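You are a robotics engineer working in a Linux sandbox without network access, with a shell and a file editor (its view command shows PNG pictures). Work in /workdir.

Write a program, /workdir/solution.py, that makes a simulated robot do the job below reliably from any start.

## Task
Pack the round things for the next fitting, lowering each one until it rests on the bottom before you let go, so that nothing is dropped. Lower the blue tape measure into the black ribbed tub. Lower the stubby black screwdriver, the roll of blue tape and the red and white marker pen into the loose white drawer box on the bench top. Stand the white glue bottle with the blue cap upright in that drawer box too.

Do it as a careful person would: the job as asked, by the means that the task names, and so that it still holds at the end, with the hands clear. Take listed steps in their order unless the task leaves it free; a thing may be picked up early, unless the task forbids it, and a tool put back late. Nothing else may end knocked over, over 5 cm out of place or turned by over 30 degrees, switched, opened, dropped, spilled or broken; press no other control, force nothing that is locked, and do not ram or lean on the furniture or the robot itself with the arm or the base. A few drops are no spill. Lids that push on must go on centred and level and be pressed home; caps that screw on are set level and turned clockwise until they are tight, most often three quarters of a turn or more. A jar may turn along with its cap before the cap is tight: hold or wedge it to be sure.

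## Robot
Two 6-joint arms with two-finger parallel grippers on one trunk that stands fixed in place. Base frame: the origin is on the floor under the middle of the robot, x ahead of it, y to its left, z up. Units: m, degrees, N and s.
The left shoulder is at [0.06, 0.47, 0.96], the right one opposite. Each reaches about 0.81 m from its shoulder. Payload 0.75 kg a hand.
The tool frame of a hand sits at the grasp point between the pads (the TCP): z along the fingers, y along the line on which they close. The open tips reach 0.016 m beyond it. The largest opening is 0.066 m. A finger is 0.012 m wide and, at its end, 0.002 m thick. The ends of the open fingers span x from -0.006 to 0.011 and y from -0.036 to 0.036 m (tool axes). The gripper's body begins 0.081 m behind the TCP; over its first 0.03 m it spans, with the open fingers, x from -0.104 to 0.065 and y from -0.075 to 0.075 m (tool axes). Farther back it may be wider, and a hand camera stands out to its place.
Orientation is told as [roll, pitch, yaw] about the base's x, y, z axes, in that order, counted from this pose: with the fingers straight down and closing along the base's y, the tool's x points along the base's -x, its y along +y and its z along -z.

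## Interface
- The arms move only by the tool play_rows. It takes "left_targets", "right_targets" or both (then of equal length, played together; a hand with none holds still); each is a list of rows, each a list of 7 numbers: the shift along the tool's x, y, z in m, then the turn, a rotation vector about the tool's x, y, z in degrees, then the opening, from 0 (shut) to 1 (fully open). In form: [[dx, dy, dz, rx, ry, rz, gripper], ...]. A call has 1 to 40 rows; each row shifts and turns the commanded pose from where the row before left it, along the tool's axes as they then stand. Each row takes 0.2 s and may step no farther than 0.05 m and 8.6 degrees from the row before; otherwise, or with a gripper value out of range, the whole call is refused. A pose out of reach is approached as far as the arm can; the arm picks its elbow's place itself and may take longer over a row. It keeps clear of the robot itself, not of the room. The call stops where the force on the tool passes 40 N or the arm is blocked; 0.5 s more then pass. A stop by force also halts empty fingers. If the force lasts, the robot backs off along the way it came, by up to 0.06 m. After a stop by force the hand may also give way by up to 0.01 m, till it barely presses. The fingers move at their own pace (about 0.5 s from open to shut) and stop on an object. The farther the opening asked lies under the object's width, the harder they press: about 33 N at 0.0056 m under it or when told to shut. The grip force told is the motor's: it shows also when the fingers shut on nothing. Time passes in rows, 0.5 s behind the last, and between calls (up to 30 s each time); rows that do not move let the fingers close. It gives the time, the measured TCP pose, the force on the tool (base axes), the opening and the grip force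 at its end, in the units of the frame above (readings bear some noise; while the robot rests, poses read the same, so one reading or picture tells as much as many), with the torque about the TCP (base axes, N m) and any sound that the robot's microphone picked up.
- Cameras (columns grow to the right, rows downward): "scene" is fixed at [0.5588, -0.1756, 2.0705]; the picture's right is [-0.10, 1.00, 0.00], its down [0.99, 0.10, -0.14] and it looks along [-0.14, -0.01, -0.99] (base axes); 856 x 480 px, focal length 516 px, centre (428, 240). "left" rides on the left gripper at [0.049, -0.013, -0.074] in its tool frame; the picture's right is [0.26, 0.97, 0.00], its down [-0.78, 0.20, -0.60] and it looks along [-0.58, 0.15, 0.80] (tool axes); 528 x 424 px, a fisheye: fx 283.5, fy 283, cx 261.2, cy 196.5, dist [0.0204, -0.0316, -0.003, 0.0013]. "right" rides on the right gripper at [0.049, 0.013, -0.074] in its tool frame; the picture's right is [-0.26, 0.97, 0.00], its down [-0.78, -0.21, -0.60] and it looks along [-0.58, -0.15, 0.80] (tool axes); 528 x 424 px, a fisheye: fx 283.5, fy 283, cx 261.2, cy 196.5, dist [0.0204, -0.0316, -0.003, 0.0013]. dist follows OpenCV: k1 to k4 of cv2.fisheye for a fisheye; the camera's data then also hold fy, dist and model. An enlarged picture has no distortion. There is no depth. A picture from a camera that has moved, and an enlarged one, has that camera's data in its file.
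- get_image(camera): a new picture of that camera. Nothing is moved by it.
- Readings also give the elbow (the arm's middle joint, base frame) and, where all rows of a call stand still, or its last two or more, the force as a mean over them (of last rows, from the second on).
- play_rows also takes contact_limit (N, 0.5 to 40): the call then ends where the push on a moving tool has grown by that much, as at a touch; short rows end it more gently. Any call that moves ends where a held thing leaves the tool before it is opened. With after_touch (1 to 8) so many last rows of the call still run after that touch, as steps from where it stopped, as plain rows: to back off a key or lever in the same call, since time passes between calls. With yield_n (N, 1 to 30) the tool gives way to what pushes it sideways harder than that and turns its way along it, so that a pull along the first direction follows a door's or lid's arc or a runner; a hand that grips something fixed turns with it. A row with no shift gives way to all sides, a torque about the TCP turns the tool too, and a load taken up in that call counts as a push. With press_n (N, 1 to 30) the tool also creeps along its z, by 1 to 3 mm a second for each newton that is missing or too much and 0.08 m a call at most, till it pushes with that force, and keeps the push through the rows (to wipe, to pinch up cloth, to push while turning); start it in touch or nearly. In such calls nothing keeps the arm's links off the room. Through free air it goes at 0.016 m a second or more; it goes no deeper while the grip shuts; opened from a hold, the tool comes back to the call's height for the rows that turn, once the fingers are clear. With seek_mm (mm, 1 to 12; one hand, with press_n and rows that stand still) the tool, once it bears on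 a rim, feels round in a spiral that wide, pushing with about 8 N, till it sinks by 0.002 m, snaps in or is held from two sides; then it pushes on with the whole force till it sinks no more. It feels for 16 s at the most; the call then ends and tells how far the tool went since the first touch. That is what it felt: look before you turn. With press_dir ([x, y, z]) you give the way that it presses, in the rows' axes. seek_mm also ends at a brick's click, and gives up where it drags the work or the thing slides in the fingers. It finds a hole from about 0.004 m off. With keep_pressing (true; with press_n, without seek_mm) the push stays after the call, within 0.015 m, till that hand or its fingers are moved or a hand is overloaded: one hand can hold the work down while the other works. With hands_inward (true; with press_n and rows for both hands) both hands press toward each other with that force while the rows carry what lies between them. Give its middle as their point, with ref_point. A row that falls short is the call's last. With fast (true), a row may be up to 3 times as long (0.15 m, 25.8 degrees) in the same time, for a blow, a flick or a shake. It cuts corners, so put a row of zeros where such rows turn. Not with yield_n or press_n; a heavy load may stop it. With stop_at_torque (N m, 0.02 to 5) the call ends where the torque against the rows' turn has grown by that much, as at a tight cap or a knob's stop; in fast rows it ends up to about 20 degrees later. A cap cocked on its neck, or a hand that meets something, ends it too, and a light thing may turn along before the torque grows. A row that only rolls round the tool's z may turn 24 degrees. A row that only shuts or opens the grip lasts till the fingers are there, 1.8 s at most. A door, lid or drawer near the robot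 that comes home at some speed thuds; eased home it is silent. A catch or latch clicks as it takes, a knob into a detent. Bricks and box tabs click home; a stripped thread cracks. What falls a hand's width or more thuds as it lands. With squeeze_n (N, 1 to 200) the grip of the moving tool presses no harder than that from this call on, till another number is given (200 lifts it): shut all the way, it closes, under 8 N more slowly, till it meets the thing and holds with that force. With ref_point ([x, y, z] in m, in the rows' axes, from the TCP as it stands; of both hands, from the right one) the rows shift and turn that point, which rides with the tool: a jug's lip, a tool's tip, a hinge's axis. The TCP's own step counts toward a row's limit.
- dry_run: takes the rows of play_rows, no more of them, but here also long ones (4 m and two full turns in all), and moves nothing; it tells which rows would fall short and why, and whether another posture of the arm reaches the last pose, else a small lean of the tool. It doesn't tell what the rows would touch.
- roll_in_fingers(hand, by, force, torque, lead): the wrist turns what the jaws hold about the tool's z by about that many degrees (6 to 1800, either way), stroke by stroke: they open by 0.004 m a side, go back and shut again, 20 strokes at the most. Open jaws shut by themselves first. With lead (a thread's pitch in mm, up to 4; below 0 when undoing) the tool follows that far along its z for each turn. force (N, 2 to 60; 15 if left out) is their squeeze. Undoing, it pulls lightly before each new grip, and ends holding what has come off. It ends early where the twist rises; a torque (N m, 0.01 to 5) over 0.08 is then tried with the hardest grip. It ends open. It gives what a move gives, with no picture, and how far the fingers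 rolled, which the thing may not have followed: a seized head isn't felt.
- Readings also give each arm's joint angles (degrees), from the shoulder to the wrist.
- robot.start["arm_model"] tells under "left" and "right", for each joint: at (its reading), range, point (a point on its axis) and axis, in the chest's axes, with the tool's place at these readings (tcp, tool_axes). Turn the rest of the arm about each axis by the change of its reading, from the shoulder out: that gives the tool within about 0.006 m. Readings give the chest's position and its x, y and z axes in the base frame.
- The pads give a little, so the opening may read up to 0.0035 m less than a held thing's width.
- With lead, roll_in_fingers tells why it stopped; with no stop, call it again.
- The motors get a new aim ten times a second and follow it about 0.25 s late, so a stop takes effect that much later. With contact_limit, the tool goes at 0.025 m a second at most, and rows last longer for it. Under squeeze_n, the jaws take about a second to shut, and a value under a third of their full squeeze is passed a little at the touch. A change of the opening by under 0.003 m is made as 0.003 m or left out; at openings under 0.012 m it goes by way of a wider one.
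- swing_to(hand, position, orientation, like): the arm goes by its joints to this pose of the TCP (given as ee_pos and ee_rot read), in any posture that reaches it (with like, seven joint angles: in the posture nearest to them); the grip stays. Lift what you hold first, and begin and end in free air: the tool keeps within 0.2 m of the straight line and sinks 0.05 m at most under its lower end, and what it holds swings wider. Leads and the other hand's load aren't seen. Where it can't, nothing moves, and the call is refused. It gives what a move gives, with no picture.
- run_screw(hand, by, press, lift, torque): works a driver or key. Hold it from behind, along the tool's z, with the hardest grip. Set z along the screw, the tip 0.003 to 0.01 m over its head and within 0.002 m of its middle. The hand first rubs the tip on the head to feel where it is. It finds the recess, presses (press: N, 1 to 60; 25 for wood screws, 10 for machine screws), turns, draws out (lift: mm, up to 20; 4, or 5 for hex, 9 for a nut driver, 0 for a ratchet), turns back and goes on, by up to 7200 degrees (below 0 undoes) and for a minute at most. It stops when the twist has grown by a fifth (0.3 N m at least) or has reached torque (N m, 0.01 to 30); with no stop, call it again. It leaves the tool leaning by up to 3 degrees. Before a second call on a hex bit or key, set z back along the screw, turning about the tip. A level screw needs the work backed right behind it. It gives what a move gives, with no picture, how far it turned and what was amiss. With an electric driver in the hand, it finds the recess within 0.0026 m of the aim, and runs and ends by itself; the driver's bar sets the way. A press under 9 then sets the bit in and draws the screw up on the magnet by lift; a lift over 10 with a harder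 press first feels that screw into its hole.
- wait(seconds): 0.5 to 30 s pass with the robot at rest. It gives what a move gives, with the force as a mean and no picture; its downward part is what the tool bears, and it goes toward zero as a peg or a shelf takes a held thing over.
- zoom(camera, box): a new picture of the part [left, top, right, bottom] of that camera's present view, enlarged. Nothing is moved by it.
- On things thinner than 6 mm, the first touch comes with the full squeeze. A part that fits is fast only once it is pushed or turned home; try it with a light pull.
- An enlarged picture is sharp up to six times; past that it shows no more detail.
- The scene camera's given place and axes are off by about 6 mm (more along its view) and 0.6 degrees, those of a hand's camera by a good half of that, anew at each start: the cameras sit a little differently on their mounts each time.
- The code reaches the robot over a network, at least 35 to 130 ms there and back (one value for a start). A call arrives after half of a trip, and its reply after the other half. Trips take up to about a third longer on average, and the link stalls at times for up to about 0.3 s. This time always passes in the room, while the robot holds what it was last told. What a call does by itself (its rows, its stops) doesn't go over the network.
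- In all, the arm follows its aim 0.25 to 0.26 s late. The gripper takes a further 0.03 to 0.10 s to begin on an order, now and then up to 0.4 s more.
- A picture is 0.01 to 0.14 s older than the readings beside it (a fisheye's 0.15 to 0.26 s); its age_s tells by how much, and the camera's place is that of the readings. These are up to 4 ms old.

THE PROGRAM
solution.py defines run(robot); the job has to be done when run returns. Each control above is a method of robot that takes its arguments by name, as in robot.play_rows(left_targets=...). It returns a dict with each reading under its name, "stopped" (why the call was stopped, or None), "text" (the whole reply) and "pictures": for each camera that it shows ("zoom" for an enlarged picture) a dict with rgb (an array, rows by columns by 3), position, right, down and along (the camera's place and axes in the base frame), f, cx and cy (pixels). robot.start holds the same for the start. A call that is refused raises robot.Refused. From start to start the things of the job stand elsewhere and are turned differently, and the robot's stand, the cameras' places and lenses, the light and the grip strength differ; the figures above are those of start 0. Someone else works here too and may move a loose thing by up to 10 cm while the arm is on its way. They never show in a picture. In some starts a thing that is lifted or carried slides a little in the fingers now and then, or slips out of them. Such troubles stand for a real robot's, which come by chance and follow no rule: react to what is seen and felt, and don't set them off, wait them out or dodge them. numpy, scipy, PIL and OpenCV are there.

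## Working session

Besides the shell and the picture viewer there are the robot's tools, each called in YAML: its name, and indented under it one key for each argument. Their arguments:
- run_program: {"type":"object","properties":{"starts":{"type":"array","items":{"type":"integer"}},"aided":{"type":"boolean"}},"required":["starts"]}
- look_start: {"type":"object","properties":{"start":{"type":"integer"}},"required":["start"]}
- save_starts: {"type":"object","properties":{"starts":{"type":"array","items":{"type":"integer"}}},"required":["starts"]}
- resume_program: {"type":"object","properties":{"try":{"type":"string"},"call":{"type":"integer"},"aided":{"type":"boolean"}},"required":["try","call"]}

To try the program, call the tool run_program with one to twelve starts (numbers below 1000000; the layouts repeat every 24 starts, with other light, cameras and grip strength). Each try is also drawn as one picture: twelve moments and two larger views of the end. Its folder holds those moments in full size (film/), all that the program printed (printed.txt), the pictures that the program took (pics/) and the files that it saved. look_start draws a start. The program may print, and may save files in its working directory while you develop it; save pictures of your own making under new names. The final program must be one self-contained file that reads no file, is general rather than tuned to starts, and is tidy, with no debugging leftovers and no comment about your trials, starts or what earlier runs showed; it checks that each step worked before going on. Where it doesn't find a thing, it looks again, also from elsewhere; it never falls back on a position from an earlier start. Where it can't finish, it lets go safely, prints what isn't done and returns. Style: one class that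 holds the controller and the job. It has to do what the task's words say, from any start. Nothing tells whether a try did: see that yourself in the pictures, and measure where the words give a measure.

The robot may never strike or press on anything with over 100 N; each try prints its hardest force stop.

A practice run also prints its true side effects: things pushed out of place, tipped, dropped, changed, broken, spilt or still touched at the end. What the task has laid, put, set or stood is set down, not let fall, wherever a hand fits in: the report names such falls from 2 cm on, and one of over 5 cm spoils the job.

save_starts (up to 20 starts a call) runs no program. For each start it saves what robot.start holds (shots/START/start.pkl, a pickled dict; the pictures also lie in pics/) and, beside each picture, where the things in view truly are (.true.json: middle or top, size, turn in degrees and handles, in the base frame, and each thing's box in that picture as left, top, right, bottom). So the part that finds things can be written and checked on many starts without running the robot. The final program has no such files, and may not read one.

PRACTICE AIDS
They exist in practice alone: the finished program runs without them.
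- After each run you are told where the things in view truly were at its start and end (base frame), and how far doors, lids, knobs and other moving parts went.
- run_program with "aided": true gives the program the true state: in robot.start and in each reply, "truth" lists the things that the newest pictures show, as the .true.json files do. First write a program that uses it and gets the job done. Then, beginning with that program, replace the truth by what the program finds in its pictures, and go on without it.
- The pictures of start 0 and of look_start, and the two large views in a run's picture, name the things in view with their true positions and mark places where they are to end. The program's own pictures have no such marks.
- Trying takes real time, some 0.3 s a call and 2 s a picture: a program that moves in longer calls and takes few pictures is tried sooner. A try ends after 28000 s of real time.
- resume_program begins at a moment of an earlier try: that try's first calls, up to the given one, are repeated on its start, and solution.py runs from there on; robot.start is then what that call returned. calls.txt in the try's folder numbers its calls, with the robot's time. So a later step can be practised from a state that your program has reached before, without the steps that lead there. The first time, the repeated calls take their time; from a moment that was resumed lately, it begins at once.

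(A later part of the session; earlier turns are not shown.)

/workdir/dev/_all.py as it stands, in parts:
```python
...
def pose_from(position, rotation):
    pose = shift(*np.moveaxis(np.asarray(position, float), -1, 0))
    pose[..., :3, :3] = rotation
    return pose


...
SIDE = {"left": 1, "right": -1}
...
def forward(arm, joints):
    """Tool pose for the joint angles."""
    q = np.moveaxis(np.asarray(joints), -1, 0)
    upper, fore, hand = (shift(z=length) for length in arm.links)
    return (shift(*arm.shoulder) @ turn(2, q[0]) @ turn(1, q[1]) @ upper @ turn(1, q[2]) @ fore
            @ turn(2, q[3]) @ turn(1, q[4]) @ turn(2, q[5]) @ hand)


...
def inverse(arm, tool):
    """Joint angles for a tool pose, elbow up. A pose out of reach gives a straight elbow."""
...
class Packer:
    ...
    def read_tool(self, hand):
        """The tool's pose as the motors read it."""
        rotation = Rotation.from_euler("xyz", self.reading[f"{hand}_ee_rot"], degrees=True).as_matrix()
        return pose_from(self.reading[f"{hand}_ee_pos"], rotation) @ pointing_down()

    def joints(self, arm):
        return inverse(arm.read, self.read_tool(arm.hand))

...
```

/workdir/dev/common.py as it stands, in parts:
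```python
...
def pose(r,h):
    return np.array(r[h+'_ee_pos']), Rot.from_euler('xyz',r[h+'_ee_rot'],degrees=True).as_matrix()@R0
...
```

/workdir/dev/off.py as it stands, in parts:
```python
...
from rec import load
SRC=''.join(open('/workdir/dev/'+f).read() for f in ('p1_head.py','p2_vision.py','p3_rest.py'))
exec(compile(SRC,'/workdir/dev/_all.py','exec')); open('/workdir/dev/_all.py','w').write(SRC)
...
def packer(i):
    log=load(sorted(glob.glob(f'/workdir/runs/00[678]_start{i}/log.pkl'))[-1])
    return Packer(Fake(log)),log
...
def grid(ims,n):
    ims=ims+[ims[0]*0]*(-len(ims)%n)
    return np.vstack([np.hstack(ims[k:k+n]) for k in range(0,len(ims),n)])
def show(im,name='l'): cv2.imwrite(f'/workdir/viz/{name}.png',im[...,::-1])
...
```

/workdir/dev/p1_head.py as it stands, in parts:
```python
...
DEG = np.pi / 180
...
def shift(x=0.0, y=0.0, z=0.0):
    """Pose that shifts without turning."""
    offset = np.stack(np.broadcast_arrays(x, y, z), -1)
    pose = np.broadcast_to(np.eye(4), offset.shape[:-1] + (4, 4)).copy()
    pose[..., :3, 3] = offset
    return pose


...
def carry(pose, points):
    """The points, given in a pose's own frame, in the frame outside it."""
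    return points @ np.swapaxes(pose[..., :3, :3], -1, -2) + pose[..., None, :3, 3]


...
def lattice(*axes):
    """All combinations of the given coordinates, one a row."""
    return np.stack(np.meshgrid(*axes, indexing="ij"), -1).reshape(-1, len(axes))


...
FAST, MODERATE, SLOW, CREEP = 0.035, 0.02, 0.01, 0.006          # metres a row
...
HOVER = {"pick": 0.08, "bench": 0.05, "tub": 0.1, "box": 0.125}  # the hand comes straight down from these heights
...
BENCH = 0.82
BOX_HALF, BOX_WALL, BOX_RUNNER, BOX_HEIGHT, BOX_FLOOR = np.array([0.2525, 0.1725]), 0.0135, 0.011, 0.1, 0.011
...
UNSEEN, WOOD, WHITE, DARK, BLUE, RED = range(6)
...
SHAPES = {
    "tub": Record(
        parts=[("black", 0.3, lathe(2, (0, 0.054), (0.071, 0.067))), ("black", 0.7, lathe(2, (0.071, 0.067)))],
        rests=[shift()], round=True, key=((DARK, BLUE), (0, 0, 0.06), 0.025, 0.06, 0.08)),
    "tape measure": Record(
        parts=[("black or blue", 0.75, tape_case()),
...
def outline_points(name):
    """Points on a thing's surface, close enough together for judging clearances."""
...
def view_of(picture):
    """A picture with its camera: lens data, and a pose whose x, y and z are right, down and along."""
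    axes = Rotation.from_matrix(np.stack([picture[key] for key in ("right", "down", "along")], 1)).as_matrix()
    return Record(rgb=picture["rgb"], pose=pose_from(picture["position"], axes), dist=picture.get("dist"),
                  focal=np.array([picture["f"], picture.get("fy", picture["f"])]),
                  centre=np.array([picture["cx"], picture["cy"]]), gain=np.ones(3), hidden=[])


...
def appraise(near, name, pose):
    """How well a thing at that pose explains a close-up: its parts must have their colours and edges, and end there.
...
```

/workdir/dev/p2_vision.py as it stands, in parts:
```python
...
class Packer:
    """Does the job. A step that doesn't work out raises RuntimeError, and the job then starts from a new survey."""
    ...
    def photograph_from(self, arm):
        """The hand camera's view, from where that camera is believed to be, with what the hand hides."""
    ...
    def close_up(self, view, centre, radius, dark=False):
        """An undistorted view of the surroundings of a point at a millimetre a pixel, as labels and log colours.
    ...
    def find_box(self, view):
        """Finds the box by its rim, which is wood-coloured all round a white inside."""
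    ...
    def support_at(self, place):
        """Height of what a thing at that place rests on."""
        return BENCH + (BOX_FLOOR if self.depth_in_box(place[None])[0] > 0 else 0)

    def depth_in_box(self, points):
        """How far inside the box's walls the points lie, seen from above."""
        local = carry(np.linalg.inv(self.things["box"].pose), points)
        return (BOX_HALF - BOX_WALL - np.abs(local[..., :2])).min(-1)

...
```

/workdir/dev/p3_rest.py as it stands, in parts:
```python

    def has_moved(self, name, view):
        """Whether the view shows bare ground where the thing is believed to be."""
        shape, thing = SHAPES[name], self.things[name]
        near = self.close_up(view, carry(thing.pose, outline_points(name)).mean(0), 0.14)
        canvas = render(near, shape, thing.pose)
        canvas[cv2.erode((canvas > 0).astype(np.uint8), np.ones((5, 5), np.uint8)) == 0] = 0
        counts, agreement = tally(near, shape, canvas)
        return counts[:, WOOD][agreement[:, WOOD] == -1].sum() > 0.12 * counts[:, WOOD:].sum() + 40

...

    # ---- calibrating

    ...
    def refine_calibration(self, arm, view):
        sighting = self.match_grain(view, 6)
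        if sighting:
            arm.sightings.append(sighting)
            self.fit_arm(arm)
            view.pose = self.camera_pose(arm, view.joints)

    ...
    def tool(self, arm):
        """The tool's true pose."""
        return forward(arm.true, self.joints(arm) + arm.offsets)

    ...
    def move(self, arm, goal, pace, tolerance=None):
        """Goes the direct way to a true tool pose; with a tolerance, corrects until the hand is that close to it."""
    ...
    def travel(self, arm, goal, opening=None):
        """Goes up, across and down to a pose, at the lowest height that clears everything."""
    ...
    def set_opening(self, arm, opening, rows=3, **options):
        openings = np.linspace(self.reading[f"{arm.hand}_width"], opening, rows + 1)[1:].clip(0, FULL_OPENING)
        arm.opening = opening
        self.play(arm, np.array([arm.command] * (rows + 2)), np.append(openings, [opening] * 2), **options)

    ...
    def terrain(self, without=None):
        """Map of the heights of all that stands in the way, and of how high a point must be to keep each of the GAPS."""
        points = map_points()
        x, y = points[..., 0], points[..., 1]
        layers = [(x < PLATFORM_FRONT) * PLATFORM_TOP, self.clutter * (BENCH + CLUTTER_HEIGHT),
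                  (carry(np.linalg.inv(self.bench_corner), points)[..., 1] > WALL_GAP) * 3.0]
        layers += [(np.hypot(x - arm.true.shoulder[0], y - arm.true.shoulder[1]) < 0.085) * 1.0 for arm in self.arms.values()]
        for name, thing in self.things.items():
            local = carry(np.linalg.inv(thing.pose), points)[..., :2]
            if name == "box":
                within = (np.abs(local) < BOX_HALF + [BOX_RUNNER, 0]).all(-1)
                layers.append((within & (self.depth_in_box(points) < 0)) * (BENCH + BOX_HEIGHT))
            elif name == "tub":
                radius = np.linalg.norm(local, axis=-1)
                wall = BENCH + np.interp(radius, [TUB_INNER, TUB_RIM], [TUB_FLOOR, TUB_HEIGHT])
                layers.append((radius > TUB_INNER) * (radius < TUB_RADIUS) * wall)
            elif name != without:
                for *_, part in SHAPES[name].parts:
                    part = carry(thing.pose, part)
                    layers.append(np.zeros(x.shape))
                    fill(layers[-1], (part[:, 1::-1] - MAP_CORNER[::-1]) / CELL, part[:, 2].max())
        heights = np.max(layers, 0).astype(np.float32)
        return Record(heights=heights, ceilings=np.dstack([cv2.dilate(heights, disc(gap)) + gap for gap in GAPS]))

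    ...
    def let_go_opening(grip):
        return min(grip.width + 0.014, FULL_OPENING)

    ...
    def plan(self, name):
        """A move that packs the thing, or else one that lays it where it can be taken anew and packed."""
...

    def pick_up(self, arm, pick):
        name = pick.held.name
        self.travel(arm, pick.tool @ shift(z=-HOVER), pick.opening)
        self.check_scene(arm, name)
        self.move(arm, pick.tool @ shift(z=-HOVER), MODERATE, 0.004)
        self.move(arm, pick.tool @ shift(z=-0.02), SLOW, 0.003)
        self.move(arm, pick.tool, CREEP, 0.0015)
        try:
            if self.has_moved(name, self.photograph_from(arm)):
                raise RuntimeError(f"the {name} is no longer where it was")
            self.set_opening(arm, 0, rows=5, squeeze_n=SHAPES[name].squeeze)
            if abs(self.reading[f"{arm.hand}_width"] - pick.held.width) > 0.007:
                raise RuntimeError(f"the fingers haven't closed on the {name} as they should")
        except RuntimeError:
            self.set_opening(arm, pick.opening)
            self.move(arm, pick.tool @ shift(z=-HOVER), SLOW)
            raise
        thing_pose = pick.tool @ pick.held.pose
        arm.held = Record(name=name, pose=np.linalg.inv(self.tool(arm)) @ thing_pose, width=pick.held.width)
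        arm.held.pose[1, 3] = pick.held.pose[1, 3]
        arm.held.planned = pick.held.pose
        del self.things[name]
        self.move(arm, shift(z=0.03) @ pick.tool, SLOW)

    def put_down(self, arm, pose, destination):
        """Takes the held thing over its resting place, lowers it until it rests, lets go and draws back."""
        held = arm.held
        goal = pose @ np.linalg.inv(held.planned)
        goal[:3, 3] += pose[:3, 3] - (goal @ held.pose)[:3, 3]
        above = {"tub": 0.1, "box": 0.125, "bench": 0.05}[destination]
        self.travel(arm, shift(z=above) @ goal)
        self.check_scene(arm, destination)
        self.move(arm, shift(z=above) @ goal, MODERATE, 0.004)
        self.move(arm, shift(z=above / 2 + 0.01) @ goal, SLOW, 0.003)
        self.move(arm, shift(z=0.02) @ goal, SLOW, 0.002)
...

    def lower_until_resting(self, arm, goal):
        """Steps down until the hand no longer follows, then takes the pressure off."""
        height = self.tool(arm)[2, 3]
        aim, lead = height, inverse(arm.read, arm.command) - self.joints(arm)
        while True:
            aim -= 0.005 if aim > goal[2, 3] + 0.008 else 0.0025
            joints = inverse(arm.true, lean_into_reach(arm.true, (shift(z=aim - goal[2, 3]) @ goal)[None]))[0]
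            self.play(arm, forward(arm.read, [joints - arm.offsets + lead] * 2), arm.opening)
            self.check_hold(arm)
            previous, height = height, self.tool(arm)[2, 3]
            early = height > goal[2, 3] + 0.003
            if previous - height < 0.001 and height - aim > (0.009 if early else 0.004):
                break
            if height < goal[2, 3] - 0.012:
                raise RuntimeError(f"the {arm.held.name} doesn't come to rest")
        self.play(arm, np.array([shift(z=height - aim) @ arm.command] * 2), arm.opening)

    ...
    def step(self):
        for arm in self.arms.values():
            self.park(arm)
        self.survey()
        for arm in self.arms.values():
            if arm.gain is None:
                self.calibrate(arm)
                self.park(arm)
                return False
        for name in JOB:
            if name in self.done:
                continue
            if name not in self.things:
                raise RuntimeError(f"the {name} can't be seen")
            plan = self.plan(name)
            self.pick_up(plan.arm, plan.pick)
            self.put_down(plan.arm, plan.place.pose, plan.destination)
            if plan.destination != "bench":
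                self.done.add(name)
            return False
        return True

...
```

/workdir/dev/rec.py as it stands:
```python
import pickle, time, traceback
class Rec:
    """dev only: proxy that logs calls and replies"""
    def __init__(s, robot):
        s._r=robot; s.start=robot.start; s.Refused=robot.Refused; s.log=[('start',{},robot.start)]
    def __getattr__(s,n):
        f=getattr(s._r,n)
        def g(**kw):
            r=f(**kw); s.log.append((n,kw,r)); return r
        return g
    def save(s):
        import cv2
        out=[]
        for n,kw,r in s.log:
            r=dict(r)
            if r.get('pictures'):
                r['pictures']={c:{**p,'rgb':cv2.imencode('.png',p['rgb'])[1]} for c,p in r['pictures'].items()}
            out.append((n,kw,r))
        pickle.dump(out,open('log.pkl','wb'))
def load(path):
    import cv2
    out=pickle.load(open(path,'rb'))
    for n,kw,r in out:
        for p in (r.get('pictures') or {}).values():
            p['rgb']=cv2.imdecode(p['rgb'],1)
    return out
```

View /workdir/viz/l.png

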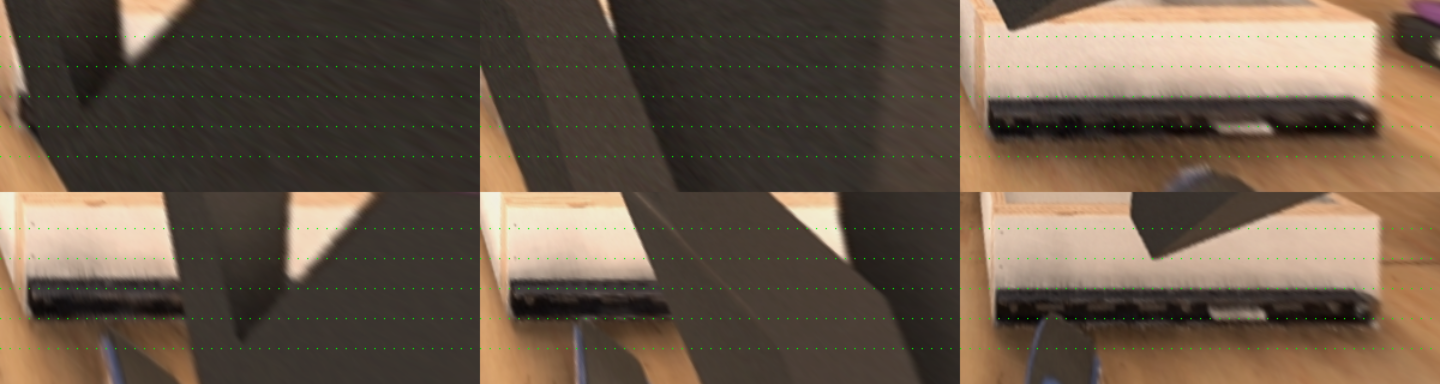

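```bash
cd /workdir/dev; python - <<'E'
import re
s=open('p3_rest.py').read()
s=s.replace('''                within = (np.abs(local) < BOX_HALF + [BOX_RUNNER, 0]).all(-1)
                layers.append((within & (self.depth_in_box(points) < 0)) * (BENCH + BOX_HEIGHT))
''','''                outside = self.depth_in_box(points) < 0
                for half, height in ((BOX_HALF, BOX_HEIGHT), (BOX_HALF + [BOX_RUNNER, 0], BOX_HEIGHT / 2)):
                    layers.append((np.abs(local) < half).all(-1) * outside * (BENCH + height))
''')
a=s.index('    def has_moved'); b=s.index('    # ---- calibrating')
s=s[:a]+'''    def look_at(self, name, view):
        """A close-up of the place where a known thing is believed to be."""
        outline = carry(self.things[name].pose, outline_points(name))
        middle = (outline.min(0) + outline.max(0)) / 2
        return self.close_up(view, middle, np.linalg.norm(outline - middle, axis=1).max() + 0.03, DARK in SHAPES[name].key[0])

    def has_moved(self, name, view):
        """Whether the view shows bare wood where the thing is believed to be."""
        return appraise(self.look_at(name, view), name, self.things[name].pose).bare > 0.3

    def check_scene(self, arm, name):
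        """Makes sure that all is still where it was surveyed; the named thing or container is seen from close by."""
        overhead = view_of(self.robot.get_image(camera="scene")["pictures"]["scene"])
        overhead.gain = self.scene.gain
        moved = [other for other in self.things if other in SHAPES and self.has_moved(other, overhead)]
        box = self.things["box"]
        self.find_box(overhead)
        corners = lattice([-1, 1], [-1, 1], [0]) * [*BOX_HALF, 0]
        before, now = carry(box.pose, corners), carry(self.things["box"].pose, corners)
        if np.linalg.norm(before[:, None] - now, axis=-1).min(1).max() > 0.008:
            moved.append("box")
        self.things["box"] = box
        view = self.photograph_from(arm)
        self.refine_calibration(arm, view)
        if name in SHAPES and self.has_moved(name, view):
            moved.append(name)
        if moved:
            raise RuntimeError(f"the {moved[0]} is no longer where it was")

'''+s[b:]
a=s.index('    def pick_up'); b=s.index('    def lower_until_resting')
s=s[:a]+'''    def pick_up(self, arm, pick):
        """Comes down over a thing, makes sure that it is between the fingers, grips it and lifts it."""
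        name, hover = pick.grip.name, shift(z=HOVER["pick"]) @ pick.tool
        self.travel(arm, hover, pick.opening)
        self.check_scene(arm, name)
        self.move(arm, hover, MODERATE, 0.004)
        self.move(arm, shift(z=0.025) @ pick.tool, SLOW, 0.003)
        self.move(arm, pick.tool, CREEP, 0.0015)
        if self.has_moved(name, self.photograph_from(arm)):
            raise RuntimeError(f"the {name} is no longer where it was")
        self.set_opening(arm, 0, rows=5, squeeze_n=SHAPES[name].squeeze)
        if abs(self.reading[f"{arm.hand}_width"] - pick.grip.width) > 0.007:
            self.set_opening(arm, pick.opening)
            raise RuntimeError(f"the fingers haven't closed on the {name} as they should")
        arm.held = Record(**vars(pick.grip), origin=self.things.pop(name).pose)
        self.move(arm, shift(z=0.03) @ pick.tool, SLOW)

    def put_down(self, arm, pose, destination):
        """Takes the held thing over its resting place, lowers it until it rests, lets go and draws back."""
        held, above = arm.held, HOVER[destination]
        goal = pose @ np.linalg.inv(held.pose)
        self.travel(arm, shift(z=above) @ goal)
        self.check_scene(arm, destination)
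        self.move(arm, shift(z=above) @ goal, MODERATE, 0.004)
        self.move(arm, shift(z=above / 2 + 0.01) @ goal, SLOW, 0.003)
        self.move(arm, shift(z=0.02) @ goal, SLOW, 0.002)
        self.lower_until_resting(arm, goal)
        arm.held = None
        self.set_opening(arm, self.let_go_opening(held), rows=4)
        self.things[held.name] = Record(name=held.name, pose=pose, way=0, support=self.support_at(pose[:3, 3]))
        self.move(arm, shift(z=0.04) @ goal, CREEP)
        self.move(arm, shift(z=above) @ goal, MODERATE)

'''+s[b:]
s=s.replace("plan.place.pose, plan.destination)\n            if plan.destination != \"bench\":\n                self.done.add(name)","plan.pose, plan.destination)\n            if plan.destination != \"bench\":\n                self.done.add(name)\n            else:\n                self.relays[name] += 1")
open('p3_rest.py','w').write(s)
E
cat > tail_dev.py <<'E'


def run(robot):
    import sys, traceback, time, copy, pickle
    sys.path.insert(0,'/workdir/dev')
    from rec import Rec
    R=Rec(robot); P=Packer(R); marks=[]; lines=[]
    def note(*a): lines.append(f"[{len(R.log)} {P.reading.get('clock',0):.0f}s] "+' '.join(map(str,a)))
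    def mark(kind,*extra):
        marks.append((len(R.log),kind,copy.deepcopy((P.arms,P.things)),np.packbits(P.clutter),P.bench_corner,dict((k,v) for k,v in P.reading.items() if k!='pictures'),extra))
    def wrap_(name,before=None,after=None):
        f=getattr(P,name)
        def g(*a,**k):
            if before: before(*a,**k)
            try: r=f(*a,**k)
            except RuntimeError as e:
                note('!!',name,e); raise
            if after: after(r,*a,**k)
            return r
        setattr(P,name,g)
    wrap_('survey',lambda *a:mark('survey'),lambda r,*a:note('survey',{n[:6]:round(float(getattr(t,'quality',0)),2) for n,t in P.things.items()}))
    wrap_('check_scene',lambda arm,name:mark('check',arm.hand,name))
    wrap_('plan',None,lambda r,name:note('plan',name,r.arm.hand,r.destination,'cost %.1f'%r.cost,'lean %.0f'%(np.arccos(-r.pick.tool[2,2])/DEG),np.round(r.pick.tool[:3,3],3),np.round(r.pose[:3,3],3)))
    wrap_('pick_up',None,lambda r,arm,*a:note('picked',P.reading[arm.hand+'_width'],P.reading[arm.hand+'_grip_force']))
    wrap_('put_down')
    wrap_('set_opening',lambda arm,*a,**k:mark('grip',arm.hand,a))
    wrap_('lower_until_resting',None,lambda r,arm,goal:note('rests',np.round((P.tool(arm)-goal)[:3,3]*1e3,1),P.reading[arm.hand+'_wrist_force']))
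    try: P.run()
    except Exception: traceback.print_exc(file=sys.stdout)
    R.save(); pickle.dump(marks,open('marks.pkl','wb')); open('notes.txt','w').write('\n'.join(lines)+'\n')
E
cat > build.sh <<'E'
#!/bin/bash
cd /workdir/dev; cat p1_head.py p2_vision.py p3_rest.py $1 > ../solution.py; python -m py_compile ../solution.py
E
chmod +x build.sh; ./build.sh tail_dev.py; python tp.py 5 4
```

```text
 5 |tm r l14 g13,10 e62,86 |sd r l41 g30,13 e117,44 |tr l l34 g30,16 e114,44 |mr l l28 g30,13 e72,50 |gb l l42 g30,25 e103,61 9s
 4 |tm r l0 g30,10 e108,74 |sd r l30 g6,16 e120,44 |tr l l0 g16,25 e122,64 |mr l l14 g30,25 e93,63 |gb l l30 g25,30 e129,62 32s
```

run_program:
  starts: [0]
  aided: true

```text
start 0: the program ran to its end; ended at 186 s after 130 calls; force stops 0; side effects: tape measure is still touched; picture: runs/009_start0/film.png
truly, at the start (base frame, m): tape measure middle [0.579, -0.294, 0.853], turned 94.0 degrees; ribbed tub middle [0.382, -0.168, 0.855], turned -4.0 degrees; stubby screwdriver middle [0.455, -0.418, 0.836], turned 84.0 degrees; drawer box middle [0.65, 0.05, 0.87], turned -90.0 degrees; masking tape middle [0.359, 0.338, 0.832], turned -177.0 degrees; marker pen middle [0.352, 0.017, 0.829], turned -23.0 degrees; glue bottle middle [0.523, 0.384, 0.902], turned -99.0 degrees; glue bottle cap middle [0.523, 0.384, 0.976], turned -99.0 degrees
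truly, at the end (base frame, m): tape measure middle [0.384, -0.166, 0.975], turned 30.0 degrees; ribbed tub middle [0.382, -0.168, 0.855], turned -4.0 degrees; stubby screwdriver middle [0.455, -0.418, 0.836], turned 84.0 degrees; drawer box middle [0.65, 0.05, 0.87], turned -90.0 degrees; masking tape middle [0.359, 0.338, 0.832], turned -177.0 degrees; marker pen middle [0.352, 0.017, 0.829], turned -23.0 degrees; glue bottle middle [0.523, 0.384, 0.902], turned -99.0 degrees; first runner screw middle [0.645, -0.44, 0.847], slid to 0.0 (shut 0.0, open 0.012); glue bottle cap middle [0.523, 0.384, 0.976], turned -99.0 degrees
truly, parts that move: left release lever of the drawer box slides from 0 (shut) to 4 (open) mm: -0 at the start, -0 to -0 on the way, -0 at the end; first runner screw slides from 0 (shut) to 12 (open) mm: 0 at the start, 0 to 0 on the way, 0 at the end; second runner screw slides from 0 (shut) to 12 (open) mm: 0 at the start, 0 to 0 on the way, 0 at the end; right release lever of the drawer box slides from 0 (shut) to 4 (open) mm: -0 at the start, -0 to -0 on the way, -0 at the end; drill battery release button turns from 0 (shut) to 12 (open) degrees: -0 at the start, -0 to -0 on the way, -0 at the end; drill chuck turns from 0 (shut) to 360 (open) degrees: 0 at the start, 0 to 0 on the way, 0 at the end
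the right hand doesn't get to its place
the right hand doesn't get to its place
the right hand doesn't get to its place
the right hand doesn't get to its place
```

```bash
cd /workdir/dev; cat ../runs/009_start0/notes.txt; cat > lg.py <<'E'
from off import *
import off
def dump(run,a,b):
    log=load(f'/workdir/runs/{run}/log.pkl'); P=Packer(Record(start=log[0][2]))
    cmd={h:P.arms[h].command for h in SIDE}
    for i,(n,k,r) in enumerate(log):
        if n=='play_rows':
            h='left' if 'left_targets' in k else 'right'; P.reading=r
            for row in k[h+'_targets']: cmd[h]=cmd[h]@pose_from(row[:3],Rotation.from_rotvec(row[3:6],degrees=True).as_matrix())
            t=P.read_tool(h)
            if a<=i<=b: print(i,h[0],len(k[h+'_targets']),'pos',np.round(t[:3,3]*1e3,1),'cmd-',np.round((cmd[h]-t)[:3,3]*1e3,1),'dq',np.round((inverse(P.arms[h].read,cmd[h])-P.joints(P.arms[h]))/DEG,1),'F',r[h+'_wrist_force'],'w',r[h+'_width'],r['stopped'] or '')
            if r['stopped']: cmd[h]=t
        elif a<=i<=b: print(i,n,k.get('camera',''))
if __name__=='__main__':
    np.set_printoptions(suppress=True,linewidth=200); dump(sys.argv[1],int(sys.argv[2]),int(sys.argv[3]))
E
python lg.py 009_start0 50 131
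```

```text
[7 6s] survey {'box': 0.85, 'tape r': 0.94, 'marker': 0.89, 'glue b': 0.76, 'screwd': 0.74, 'tape m': 0.69, 'tub': 0.61}
[22 33s] survey {'box': 0.86, 'tape r': 0.94, 'marker': 0.89, 'glue b': 0.76, 'screwd': 0.75, 'tape m': 0.68, 'tub': 0.61}
[37 58s] survey {'box': 0.86, 'tape r': 0.94, 'marker': 0.89, 'glue b': 0.76, 'screwd': 0.74, 'tape m': 0.68, 'tub': 0.61}
[37 58s] plan tape measure right tub cost 1.7 lean 14 [ 0.582 -0.283  0.869] [ 0.385 -0.16   0.827]
[56 85s] !! pick_up the right hand doesn't get to its place
[62 90s] survey {'box': 0.86, 'tape r': 0.94, 'marker': 0.89, 'glue b': 0.76, 'screwd': 0.74, 'tape m': 0.68, 'tub': 0.61}
[62 90s] plan tape measure right tub cost 1.7 lean 14 [ 0.582 -0.283  0.869] [ 0.385 -0.16   0.827]
[78 115s] !! pick_up the right hand doesn't get to its place
[84 120s] survey {'box': 0.86, 'tape r': 0.94, 'marker': 0.89, 'glue b': 0.76, 'screwd': 0.74, 'tape m': 0.69, 'tub': 0.61}
[84 120s] plan tape measure right tub cost 1.7 lean 14 [ 0.582 -0.283  0.869] [ 0.385 -0.161  0.827]
[99 144s] !! pick_up the right hand doesn't get to its place
[105 149s] survey {'box': 0.86, 'tape r': 0.94, 'marker': 0.89, 'glue b': 0.76, 'screwd': 0.74, 'tape m': 0.69, 'tub': 0.61}
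[105 149s] plan tape measure right tub cost 1.7 lean 14 [ 0.582 -0.283  0.869] [ 0.385 -0.16   0.827]
[120 172s] picked 0.0315 32.4
[131 186s] !! put_down the right hand doesn't get to its place
50 r 7 pos [ 581.7 -296.8  872.1] cmd- [-2.3  3.6  0. ] dq [ 0.1 -0.2  0.5  0.8 -0.2 -0.4] F [8.5, 2.0, 6.7] w 0.054 
51 r 2 pos [ 580.  -297.3  866.8] cmd- [-1.9  3.6  1.9] dq [ 0.1 -0.5  0.6  0.8 -0.3 -0.7] F [-12.9, -3.5, 1.3] w 0.054 
52 r 4 pos [ 580.  -297.1  866.3] cmd- [-0.   4.  14.9] dq [ 0.1 -1.8  0.6  0.9 -0.3 -0.2] F [8.8, 1.5, -1.3] w 0.054 
53 r 2 pos [ 580.  -297.   866.3] cmd- [-0.   3.9 14.9] dq [ 0.1 -1.8  0.6  0.9 -0.3  0.1] F [7.7, 1.1, -0.8] w 0.054 
54 r 2 pos [ 579.9 -297.   866.4] cmd- [ 0.1  3.9 14.8] dq [ 0.1 -1.8  0.6  0.9 -0.3  0.1] F [7.3, 1.6, -0.9] w 0.054 
55 r 2 pos [ 579.9 -297.   866.5] cmd- [ 0.1  3.9 14.7] dq [ 0.1 -1.8  0.6  0.8 -0.2  0.2] F [6.4, 1.8, -2.1] w 0.054 
56 r 5 pos [ 577.6 -297.1  924.8] cmd- [ 0.2  2.1 26.1] dq [-0.  -2.9  0.3  0.6 -0.2 -0. ] F [10.4, 3.7, -4.3] w 0.054 
57 r 15 pos [ 162.3 -259.5 1141.6] cmd- [-2.3 -4.3 10.9] dq [-0.5 -1.5 -1.   0.7  0.6 -0.4] F [1.2, -0.5, -10.2] w 0.054 
58 zoom scene
59 zoom scene
60 zoom scene
61 zoom scene
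62 r 16 pos [ 575.4 -295.   947. ] cmd- [2.5 3.6 4.7] dq [-0.  -0.2 -0.3  0.9 -0.6 -0.1] F [-26.4, -5.9, -4.6] w 0.054 
63 get_image scene
64 get_image right
65 r 2 pos [ 578.4 -293.1  948.3] cmd- [1.6 3.1 4.8] dq [ 0.  -0.2 -0.4  0.7 -0.3 -0.1] F [-25.9, -6.2, -4.7] w 0.054 
66 r 7 pos [ 587.  -294.9  902.9] cmd- [-1.7  1.2 -1.1] dq [-0.1 -0.3  0.9  0.7 -0.6 -0.3] F [4.0, 0.5, 5.7] w 0.054 
67 r 3 pos [ 588.2 -295.4  901.2] cmd- [-0.7  2.2 12.5] dq [-0.  -1.6  0.7  0.7 -0.3 -0.3] F [19.4, 5.9, 4.0] w 0.054 
68 r 3 pos [ 577.  -298.4  890.6] cmd- [-0.2  2.7 14.2] dq [-0.  -1.5  0.2  0.9  0.1 -0.3] F [21.2, 5.8, 1.6] w 0.054 
69 r 2 pos [ 581.4 -297.3  895. ] cmd- [ 2.5  2.9 15.2] dq [-0.  -1.6  0.2  0.8 -0.7 -0.3] F [-15.4, -3.9, -5.2] w 0.054 
70 r 2 pos [ 582.5 -297.1  894.2] cmd- [-0.8  2.2 12.9] dq [-0.  -1.6  0.6  0.7 -0.1 -0.2] F [19.1, 5.0, 2.7] w 0.054 
71 r 2 pos [ 580.8 -297.7  892.1] cmd- [-0.5  2.5 15. ] dq [-0.  -1.6  0.1  0.8  0.3 -0.2] F [12.9, 4.3, -0.1] w 0.054 
72 r 8 pos [ 582.5 -298.8  872.6] cmd- [-2.   3.7 -0.8] dq [ 0.2 -0.2  0.6  0.8 -0.4 -0.2] F [6.6, 1.7, 6.1] w 0.054 
73 r 3 pos [ 581.7 -299.4  868.2] cmd- [-2.6  3.9 -0.4] dq [ 0.2 -0.1  0.3  0.9  0.1 -0.3] F [7.7, 1.8, 5.3] w 0.054 
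74 r 2 pos [ 578.5 -299.6  866.1] cmd- [0.5 4.2 3.8] dq [ 0.1 -0.4  0.1  0.9 -0.4 -0.2] F [-15.8, -4.8, 0.3] w 0.054 
75 r 4 pos [ 579.  -299.5  866. ] cmd- [ 2.   4.6 16. ] dq [ 0.1 -1.6  0.   0.8 -0.2 -0.1] F [2.5, -0.3, -1.1] w 0.054 
76 r 3 pos [ 578.6 -299.5  866.3] cmd- [ 2.4  4.6 15.7] dq [ 0.1 -1.6  0.   0.8 -0.3 -0.1] F [-5.0, -2.3, -3.1] w 0.054 
77 r 3 pos [ 579.5 -299.1  866.5] cmd- [ 1.5  4.2 15.5] dq [ 0.1 -1.6  0.   0.8 -0.  -0.1] F [15.6, 4.4, -0.3] w 0.054 
78 r 5 pos [ 578.8 -299.   926.3] cmd- [ 1.   1.5 27. ] dq [-0.1 -3.   0.4  0.8 -0.4 -0.2] F [-4.9, -0.6, -9.9] w 0.054 
79 r 15 pos [ 161.9 -259.1 1141.7] cmd- [-1.2 -4.7 11. ] dq [-1.  -1.4 -1.   0.9  0.6 -0.7] F [0.4, -1.3, -10.5] w 0.054 
80 zoom scene
81 zoom scene
82 zoom scene
83 zoom scene
84 r 16 pos [ 577.9 -293.9  947.7] cmd- [-0.5  2.2  2.9] dq [-0.1 -0.8  1.   1.1 -0.9 -0.4] F [-28.3, -6.4, -6.5] w 0.054 
85 get_image scene
86 get_image right
87 r 2 pos [ 581.7 -292.2  953.8] cmd- [ 0.4  2.1 15. ] dq [-0.2 -1.9  0.7  1.1 -0.9 -0.6] F [-15.7, -3.5, -7.0] w 0.054 
88 r 3 pos [ 585.2 -290.9  954. ] cmd- [-0.7  0.6  6.9] dq [-0.2 -1.2  1.1  0.7 -0.8 -0.6] F [0.7, 0.0, 1.7] w 0.054 
89 r 4 pos [ 586.2 -292.   953.1] cmd- [-0.8  1.8  9.3] dq [-0.1 -1.2  0.6  0.8 -0.4 -0.3] F [5.1, 1.7, 1.2] w 0.054 
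90 r 5 pos [ 582.7 -296.6  944.2] cmd- [-1.4 -0.2  8.5] dq [-0.3 -1.1  0.4  0.8  0.1 -0.1] F [15.0, 4.1, 3.9] w 0.054 
91 r 3 pos [ 582.8 -300.4  944. ] cmd- [-0.6  1.  15.1] dq [-0.2 -1.7  0.4  0.8 -0.2 -0.2] F [5.2, 2.1, -2.5] w 0.054 
92 r 2 pos [ 581.9 -301.   943.5] cmd- [-2.4  1.1 15.5] dq [-0.1 -1.7  0.3  0.8  0.4 -0.2] F [19.6, 6.1, 1.8] w 0.054 
93 r 8 pos [ 582.3 -304.   900.1] cmd- [-2.2  4.5 -0.5] dq [ 0.2 -0.3  0.8  1.  -0.5 -0.3] F [6.3, 0.5, 7.0] w 0.054 
94 r 3 pos [ 581.7 -303.2  892. ] cmd- [-1.5  4.6  1.3] dq [ 0.2 -0.1  0.1  1.   0.1 -0.3] F [9.4, 1.7, 6.6] w 0.054 
95 r 3 pos [ 580.2 -303.9  887.8] cmd- [-1.1  4.   3.7] dq [ 0.2 -0.4  0.1  0.7  0.1 -0.4] F [-13.5, -3.9, -0.2] w 0.054 
96 r 3 pos [ 579.8 -304.3  887.8] cmd- [-0.   4.6 16.5] dq [ 0.2 -1.7  0.1  0.7  0.1 -0.2] F [-0.1, -0.3, -3.0] w 0.054 
97 r 3 pos [ 579.5 -304.9  887.9] cmd- [ 0.3  5.2 16.4] dq [ 0.3 -1.7  0.1  0.7  0.  -0.1] F [1.8, -0.1, -4.2] w 0.054 
98 r 3 pos [ 579.4 -305.4  887.8] cmd- [ 0.3  5.7 16.5] dq [ 0.3 -1.7 -0.1  0.7  0.1 -0. ] F [10.6, 1.9, -1.0] w 0.054 
99 r 4 pos [ 577.1 -304.   927.1] cmd- [ 0.8  3.1 27.1] dq [ 0.  -2.9  0.2  0.8 -0.3  0.1] F [-3.6, -0.2, -9.3] w 0.054 
100 r 15 pos [ 165.1 -261.6 1141.6] cmd- [-2.6 -2.8 11.7] dq [-0.3 -1.4 -1.2  0.7  0.4 -0.2] F [1.5, -0.3, -9.9] w 0.054 
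101 zoom scene
102 zoom scene
103 zoom scene
104 zoom scene
105 r 16 pos [ 574.  -291.4  949.3] cmd- [2.7 2.6 2.5] dq [-0.1  0.1 -0.4  0.9 -0.5 -0.3] F [-26.4, -6.4, -5.8] w 0.054 
106 get_image scene
107 get_image right
108 r 2 pos [ 576.7 -293.2  947.1] cmd- [3.  1.8 3.7] dq [-0.2 -0.  -0.6  0.8 -0.3 -0.2] F [-26.7, -6.9, -4.9] w 0.054 
109 r 7 pos [ 585.  -292.3  901.9] cmd- [-1.2  1.  -1.2] dq [-0.2  0.1  0.2  0.9  0.1 -0.3] F [6.6, 2.0, 6.6] w 0.054 
110 r 3 pos [ 580.2 -294.5  892.6] cmd- [-3.   0.8 -0.1] dq [-0.2 -0.2  0.6  0.9  0.2 -0.2] F [4.3, 1.9, 4.2] w 0.054 
111 r 6 pos [ 579.  -295.9  868.7] cmd- [-2.1  2.3 -0.1] dq [-0.1 -0.4  1.   1.1 -0.6 -0.3] F [6.4, 1.5, 6.8] w 0.054 
112 r 3 pos [ 578.3 -296.4  862.7] cmd- [ 0.8  3.2 14.7] dq [-0.1 -1.7  0.5  1.1 -0.2 -0.4] F [13.8, 3.5, 0.5] w 0.054 
113 r 3 pos [ 579.1 -296.1  866.8] cmd- [ 3.3  3.9 18.8] dq [-0.  -1.6 -0.5  1.   0.2 -0.3] F [-14.2, -3.1, -5.9] w 0.054 
114 r 2 pos [ 579.5 -296.   867.1] cmd- [ 2.   3.5 14.8] dq [-0.1 -1.5  0.1  1.  -0.2 -0.4] F [6.2, 1.3, 0.1] w 0.054 
115 r 2 pos [ 580.4 -296.   867.3] cmd- [ 2.5  3.8 16.4] dq [-0.  -1.6 -0.   1.  -0.2 -0.3] F [1.4, 1.6, -1.6] w 0.054 
116 r 2 pos [ 580.2 -296.   866.2] cmd- [-0.1  3.1 14. ] dq [-0.1 -1.6  0.4  1.1  0.1 -0.2] F [20.6, 4.9, 1.8] w 0.054 
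117 get_image right
118 r 7 pos [ 579.2 -296.1  866.2] cmd- [ 0.9  3.2 14. ] dq [-0.  -1.6  0.4  1.  -0.2 -0.2] F [10.5, 3.7, -0.2] w 0.0315 
119 r 5 pos [ 579.2 -297.1  884.6] cmd- [ 2.7  4.3 30.6] dq [ 0.1 -3.2  0.2  0.9 -0.3 -0.5] F [-6.2, -2.4, -11.3] w 0.0315 
120 r 7 pos [ 577.9 -296.1  984.4] cmd- [-1.7  0.2 26.7] dq [-0.4 -2.8  0.3  1.3 -0.2 -0.4] F [29.9, 7.9, 3.5] w 0.0315 
121 r 11 pos [ 387.2 -173.2 1001.4] cmd- [-1.7  0.7 19.3] dq [-0.1 -2.2 -0.5  0.7  0.2 -0.2] F [14.4, 13.7, 0.0] w 0.0315 
122 r 3 pos [ 387.8 -171.9  990.5] cmd- [-1.4  2.3 12.8] dq [ 0.1 -1.5 -0.2  0.7 -0.2 -0.2] F [9.8, 8.4, 3.0] w 0.0315 
123 get_image scene
124 get_image right
125 r 2 pos [ 387.3 -171.2  989.4] cmd- [-1.5  1.8 11.8] dq [-0.  -1.6  0.1  0.8 -0.5 -0.6] F [8.7, 7.1, 3.6] w 0.0315 
126 r 3 pos [ 387.5 -170.2  988.5] cmd- [-0.7  1.2 13. ] dq [-0.3 -1.5 -0.3  1.2 -0.1 -0.9] F [8.7, 7.5, 0.4] w 0.0315 
127 r 3 pos [ 386.5 -170.3  987.7] cmd- [-1.7 -0.1 11.4] dq [-0.4 -1.5 -0.1  1.3  0.2 -1. ] F [5.9, 4.5, -0.3] w 0.0315 
128 r 3 pos [ 385.7 -171.3  987.3] cmd- [-0.9  0.9 11.8] dq [-0.2 -1.5 -0.   0.9 -0.2 -0.6] F [1.1, 2.4, -3.1] w 0.0315 
129 r 3 pos [ 384.9 -170.3  987. ] cmd- [-0.8  0.4 12. ] dq [-0.3 -1.5 -0.1  0.9 -0.1 -0.3] F [7.5, 8.2, 0.2] w 0.0315 
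130 r 3 pos [ 385.  -170.5  986.9] cmd- [-1.   0.7 12.1] dq [-0.2 -1.5 -0.1  1.  -0.1 -0.6] F [4.6, 4.4, -1.3] w 0.0315 
```

```bash
cd /workdir/dev; cat > fr.py <<'E'
from off import *
np.set_printoptions(suppress=True,linewidth=200,precision=2)
def calls(path):
    log=pickle.load(open(path,'rb'))
    import rec
    for p in log[0][2]['pictures'].values(): p['rgb']=cv2.imdecode(p['rgb'],1)
    P=Packer(Record(start=log[0][2])); cmd={h:P.arms[h].command for h in SIDE}; q={h:P.joints(P.arms[h]) for h in SIDE}
    for i,(n,k,r) in enumerate(log):
        if n!='play_rows': continue
        h='left' if 'left_targets' in k else 'right'; P.reading=r; cs=[cmd[h]]
        for row in k[h+'_targets']: cs.append(cs[-1]@pose_from(row[:3],Rotation.from_rotvec(row[3:6],degrees=True).as_matrix()))
        cmd[h]=cs[-1]; now=P.joints(P.arms[h])
        yield Record(i=i,h=h,cq=inverse(P.arms[h].read,np.array(cs)),q0=q[h],q=now,r=r,arm=P.arms[h])
        q[h]=now
        if r['stopped']: cmd[h]=P.read_tool(h)
if __name__=='__main__':
    D=[]
    for path in sorted(glob.glob('/workdir/runs/00[6789]_start*/log.pkl')):
        for c in calls(path): D.append((path.split('/')[3],c.h,c.cq,c.q0,c.q,c.r[c.h+'_width']))
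    pickle.dump(D,open('cache/fr.pkl','wb')); print(len(D)); print(c.arm.read)
E
python fr.py; cat > fr2.py <<'E'
from off import *
np.set_printoptions(suppress=True,linewidth=200,precision=2)
D=pickle.load(open('cache/fr.pkl','rb'))
arm=Record(shoulder=np.zeros(3),links=np.array([0.264,0.252,0.25]))
P,_=packer(0); arm.links=P.arms['left'].read.links
ims=[]
for j in range(6):
    im=np.full((300,420,3),255,np.uint8)
    for y in range(-4,3): cv2.line(im,(0,int(110-y*45)),(420,int(110-y*45)),(0,0,0) if y==0 else (220,220,220))
    for run,h,cq,q0,q,w in D:
        d=(cq[-1]-cq[max(0,len(cq)-4)])[j]/DEG; moved=(q-q0)[j]/DEG
        if abs(d)<0.5 or abs(moved)<0.5: continue
        t=forward(arm,q); az=np.array([np.cos(q[0]),np.sin(q[0]),0]); r=(t[:3,3]-0.17*t[:3,2])@az; re=arm.links[0]*np.sin(q[1])
        x=[r,(r+0.5*re)/1.2,r-re,q[4]/4,0.25+t[:3,2]@az/2,0.25+q[5]/12][j]
        cv2.circle(im,(int(x*700),int(110-(cq[-1]-q)[j]/DEG*45)),2,((255,0,0) if h=='left' else (255,150,0)) if d>0 else ((0,0,255) if h=='left' else (0,180,255)),-1)
    cv2.putText(im,str(j),(5,20),0,0.7,(0,0,0)); ims.append(im)
show(grid(ims,3))
E
python fr2.py
```

```text
421
namespace(shoulder=array([ 0.06, -0.47,  0.96]), links=array([0.31, 0.3 , 0.2 ]))
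```

View /workdir/viz/l.png

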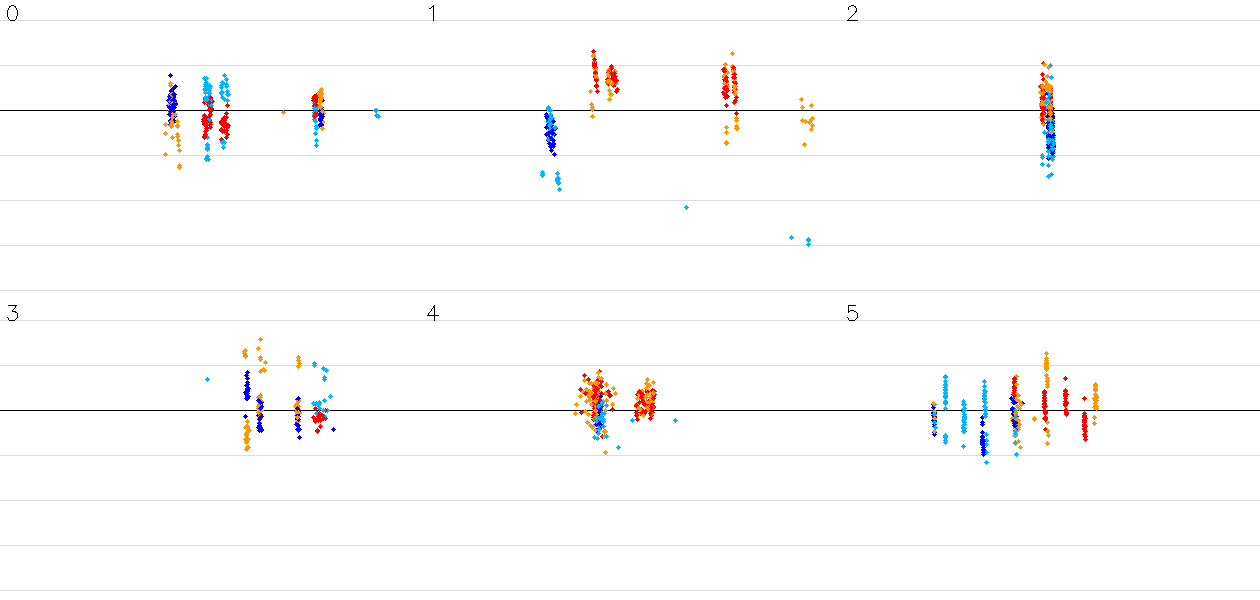

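```bash
cd /workdir/dev; cat > fr3.py <<'E'
from off import *
np.set_printoptions(suppress=True,linewidth=200,precision=2)
D=pickle.load(open('cache/fr.pkl','rb'))
for run in sorted({d[0] for d in D})[:14]:
    i=int(run.split('start')[1]); st=pickle.load(open(f'/workdir/shots/{i}/start.pkl','rb'))
    for h in SIDE:
        dq=np.array([(cq[-1]-q)/DEG for r,hh,cq,q0,q,w in D if r==run and hh==h][:7])
        print(run,h[0],st[h+'_ee_pos'],st[h+'_ee_rot'],dq.mean(0))
E
python fr3.py; python - <<'E'
import pickle
st=pickle.load(open('/workdir/shots/0/start.pkl','rb')); print(st.keys()); print(st['arm_model']['right'])
E
```

```text
006_start0 l [0.2779, 0.0837, 1.1166] [0.5, 0.3, 0.0] [-0.18  0.26 -0.32  0.23  0.29 -0.09]
006_start0 r [0.2531, -0.657, 1.1386] [1.0, 1.1, 0.0] [-0.48 -0.69 -0.23  0.92  0.07 -0.36]
006_start1 l [0.2596, 0.1302, 1.1165] [0.5, 0.3, -0.1] [-0.16  0.09 -0.17  0.16  0.19 -0.21]
006_start1 r [0.2647, -0.1186, 1.1167] [-0.6, 0.3, 0.0] [ 0.14  0.25 -0.31 -0.13  0.21  0.18]
007_start10 l [0.3092, 0.1749, 1.1164] [0.6, 0.4, 0.0] [ 0.04  0.22 -0.28 -0.09  0.26  0.02]
007_start10 r [0.2814, -0.071, 1.1152] [-0.6, 0.4, 0.0] [ 0.29  0.38 -0.28 -0.34  0.16  0.28]
007_start11 l [0.2613, 0.1264, 1.1161] [0.6, 0.3, -0.1] [-0.1   0.29 -0.26  0.05  0.14 -0.08]
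007_start11 r [0.2622, -0.1239, 1.1161] [-0.5, 0.3, 0.0] [ 0.29  0.14 -0.12 -0.23  0.17  0.31]
007_start12 l [0.2978, 0.1924, 1.1172] [0.3, 0.3, 0.0] [ 0.05  0.06 -0.09 -0.05  0.09 -0.02]
007_start12 r [0.2784, -0.0819, 1.1154] [-0.6, 0.4, 0.1] [ 0.23  0.23 -0.14 -0.23  0.23  0.2 ]
007_start13 l [0.2619, 0.1257, 1.1166] [0.5, 0.3, -0.1] [-0.05  0.08 -0.12  0.1   0.26 -0.05]
007_start13 r [0.2564, -0.1352, 1.1532] [-0.5, 0.1, 0.0] [ 0.13  0.07 -0.09 -0.19  0.22  0.25]
007_start2 l [0.2633, 0.1218, 1.1163] [0.6, 0.4, 0.0] [-0.04  0.07 -0.08  0.25  0.21 -0.01]
007_start2 r [0.2732, -0.0959, 1.116] [-0.6, 0.4, 0.1] [ 0.19  0.29 -0.19 -0.14  0.18  0.21]
007_start3 l [0.2655, 0.1183, 1.1162] [0.6, 0.3, -0.1] [-0.26  0.23 -0.24  0.21  0.26 -0.2 ]
007_start3 r [0.3308, -0.7152, 1.1018] [1.3, 1.7, 0.0] [-0.78 -0.64 -0.37  1.09  0.3  -0.59]
007_start4 l [0.2817, 0.2156, 1.1406] [0.5, 0.4, -0.1] [ 0.01 -0.11  0.15 -0.13 -0.05  0.04]
007_start4 r [0.2871, -0.0434, 1.1149] [-0.7, 0.3, 0.0] [ 0.27  0.43 -0.38 -0.28  0.25  0.23]
007_start5 l [0.2671, 0.1135, 1.1166] [0.5, 0.2, 0.0] [-0.12  0.1  -0.17  0.11  0.11 -0.09]
007_start5 r [0.3247, -0.7228, 1.1039] [1.4, 1.5, 0.0] [-0.84 -0.57 -0.43  1.16  0.19 -0.65]
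007_start6 l [0.3313, 0.2553, 1.1166] [0.3, 0.5, -0.1] [ 0.3  -0.    0.22 -0.31 -0.04  0.22]
007_start6 r [0.2822, -0.0695, 1.1153] [-0.6, 0.4, 0.2] [ 0.21  0.4  -0.43 -0.31  0.31  0.17]
007_start7 l [0.2577, 0.1327, 1.1164] [0.5, 0.5, 0.0] [-0.21  0.09 -0.04  0.18  0.12 -0.18]
007_start7 r [0.2705, -0.1053, 1.1165] [-0.6, 0.3, 0.0] [ 0.26  0.35 -0.36 -0.22  0.28  0.39]
007_start8 l [0.3135, 0.1659, 1.1166] [0.4, 0.4, -0.1] [ 0.07  0.24 -0.27 -0.08  0.24  0.01]
007_start8 r [0.2619, -0.124, 1.1165] [-0.5, 0.2, 0.1] [ 0.17  0.14 -0.1  -0.12  0.22  0.14]
007_start9 l [0.3145, 0.1636, 1.1158] [0.5, 0.5, 0.0] [-0.    0.09 -0.08 -0.06  0.1  -0.11]
007_start9 r [0.2733, -0.0971, 1.1159] [-0.6, 0.3, 0.1] [ 0.21  0.32 -0.28 -0.3   0.17  0.1 ]
dict_keys(['stopped', 'text', 'clock', 'left_ee_pos', 'left_ee_rot', 'left_wrist_force', 'left_wrist_torque', 'left_width', 'left_grip_force', 'left_joint angles', 'left_elbow', 'right_ee_pos', 'right_ee_rot', 'right_wrist_force', 'right_wrist_torque', 'right_width', 'right_grip_force', 'right_joint angles', 'right_elbow', 'chest position', 'chest axes', 'pictures', 'arm_model'])
{'at': [-44.05, -14.39, 0.0, 90.32, -0.03, 105.58, -44.07], 'range': [[-175.0, 175.0], [-104.0, 70.0], [0.0, 0.0], [2.0, 178.0], [-175.0, 175.0], [-105.0, 126.0], [-175.0, 175.0]], 'point': [[0.06, -0.47, -0.0481], [0.06, -0.47, 0.0], [0.06, -0.47, 0.0], [0.0479, -0.4583, 0.3054], [0.1873, -0.5932, 0.354], [0.257, -0.6606, 0.3783], [0.255, -0.6587, 0.2736]], 'axis': [[0.0, 0.0, 1.0], [0.6953, 0.7187, 0.0], [0.0, 0.0, 0.0], [0.6953, 0.7187, 0.0], [0.6971, -0.6745, 0.2432], [0.6954, 0.7186, -0.0005], [-0.0192, 0.0179, -0.9997]], 'slides': [False, False, False, False, False, False, False], 'tcp': [0.2532, -0.657, 0.1787], 'tool_axes': [[-0.9998, 0.0006, 0.0184], [0.0009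, 0.9998, 0.0179], [-0.0184, 0.0179, -0.9997]]}
```

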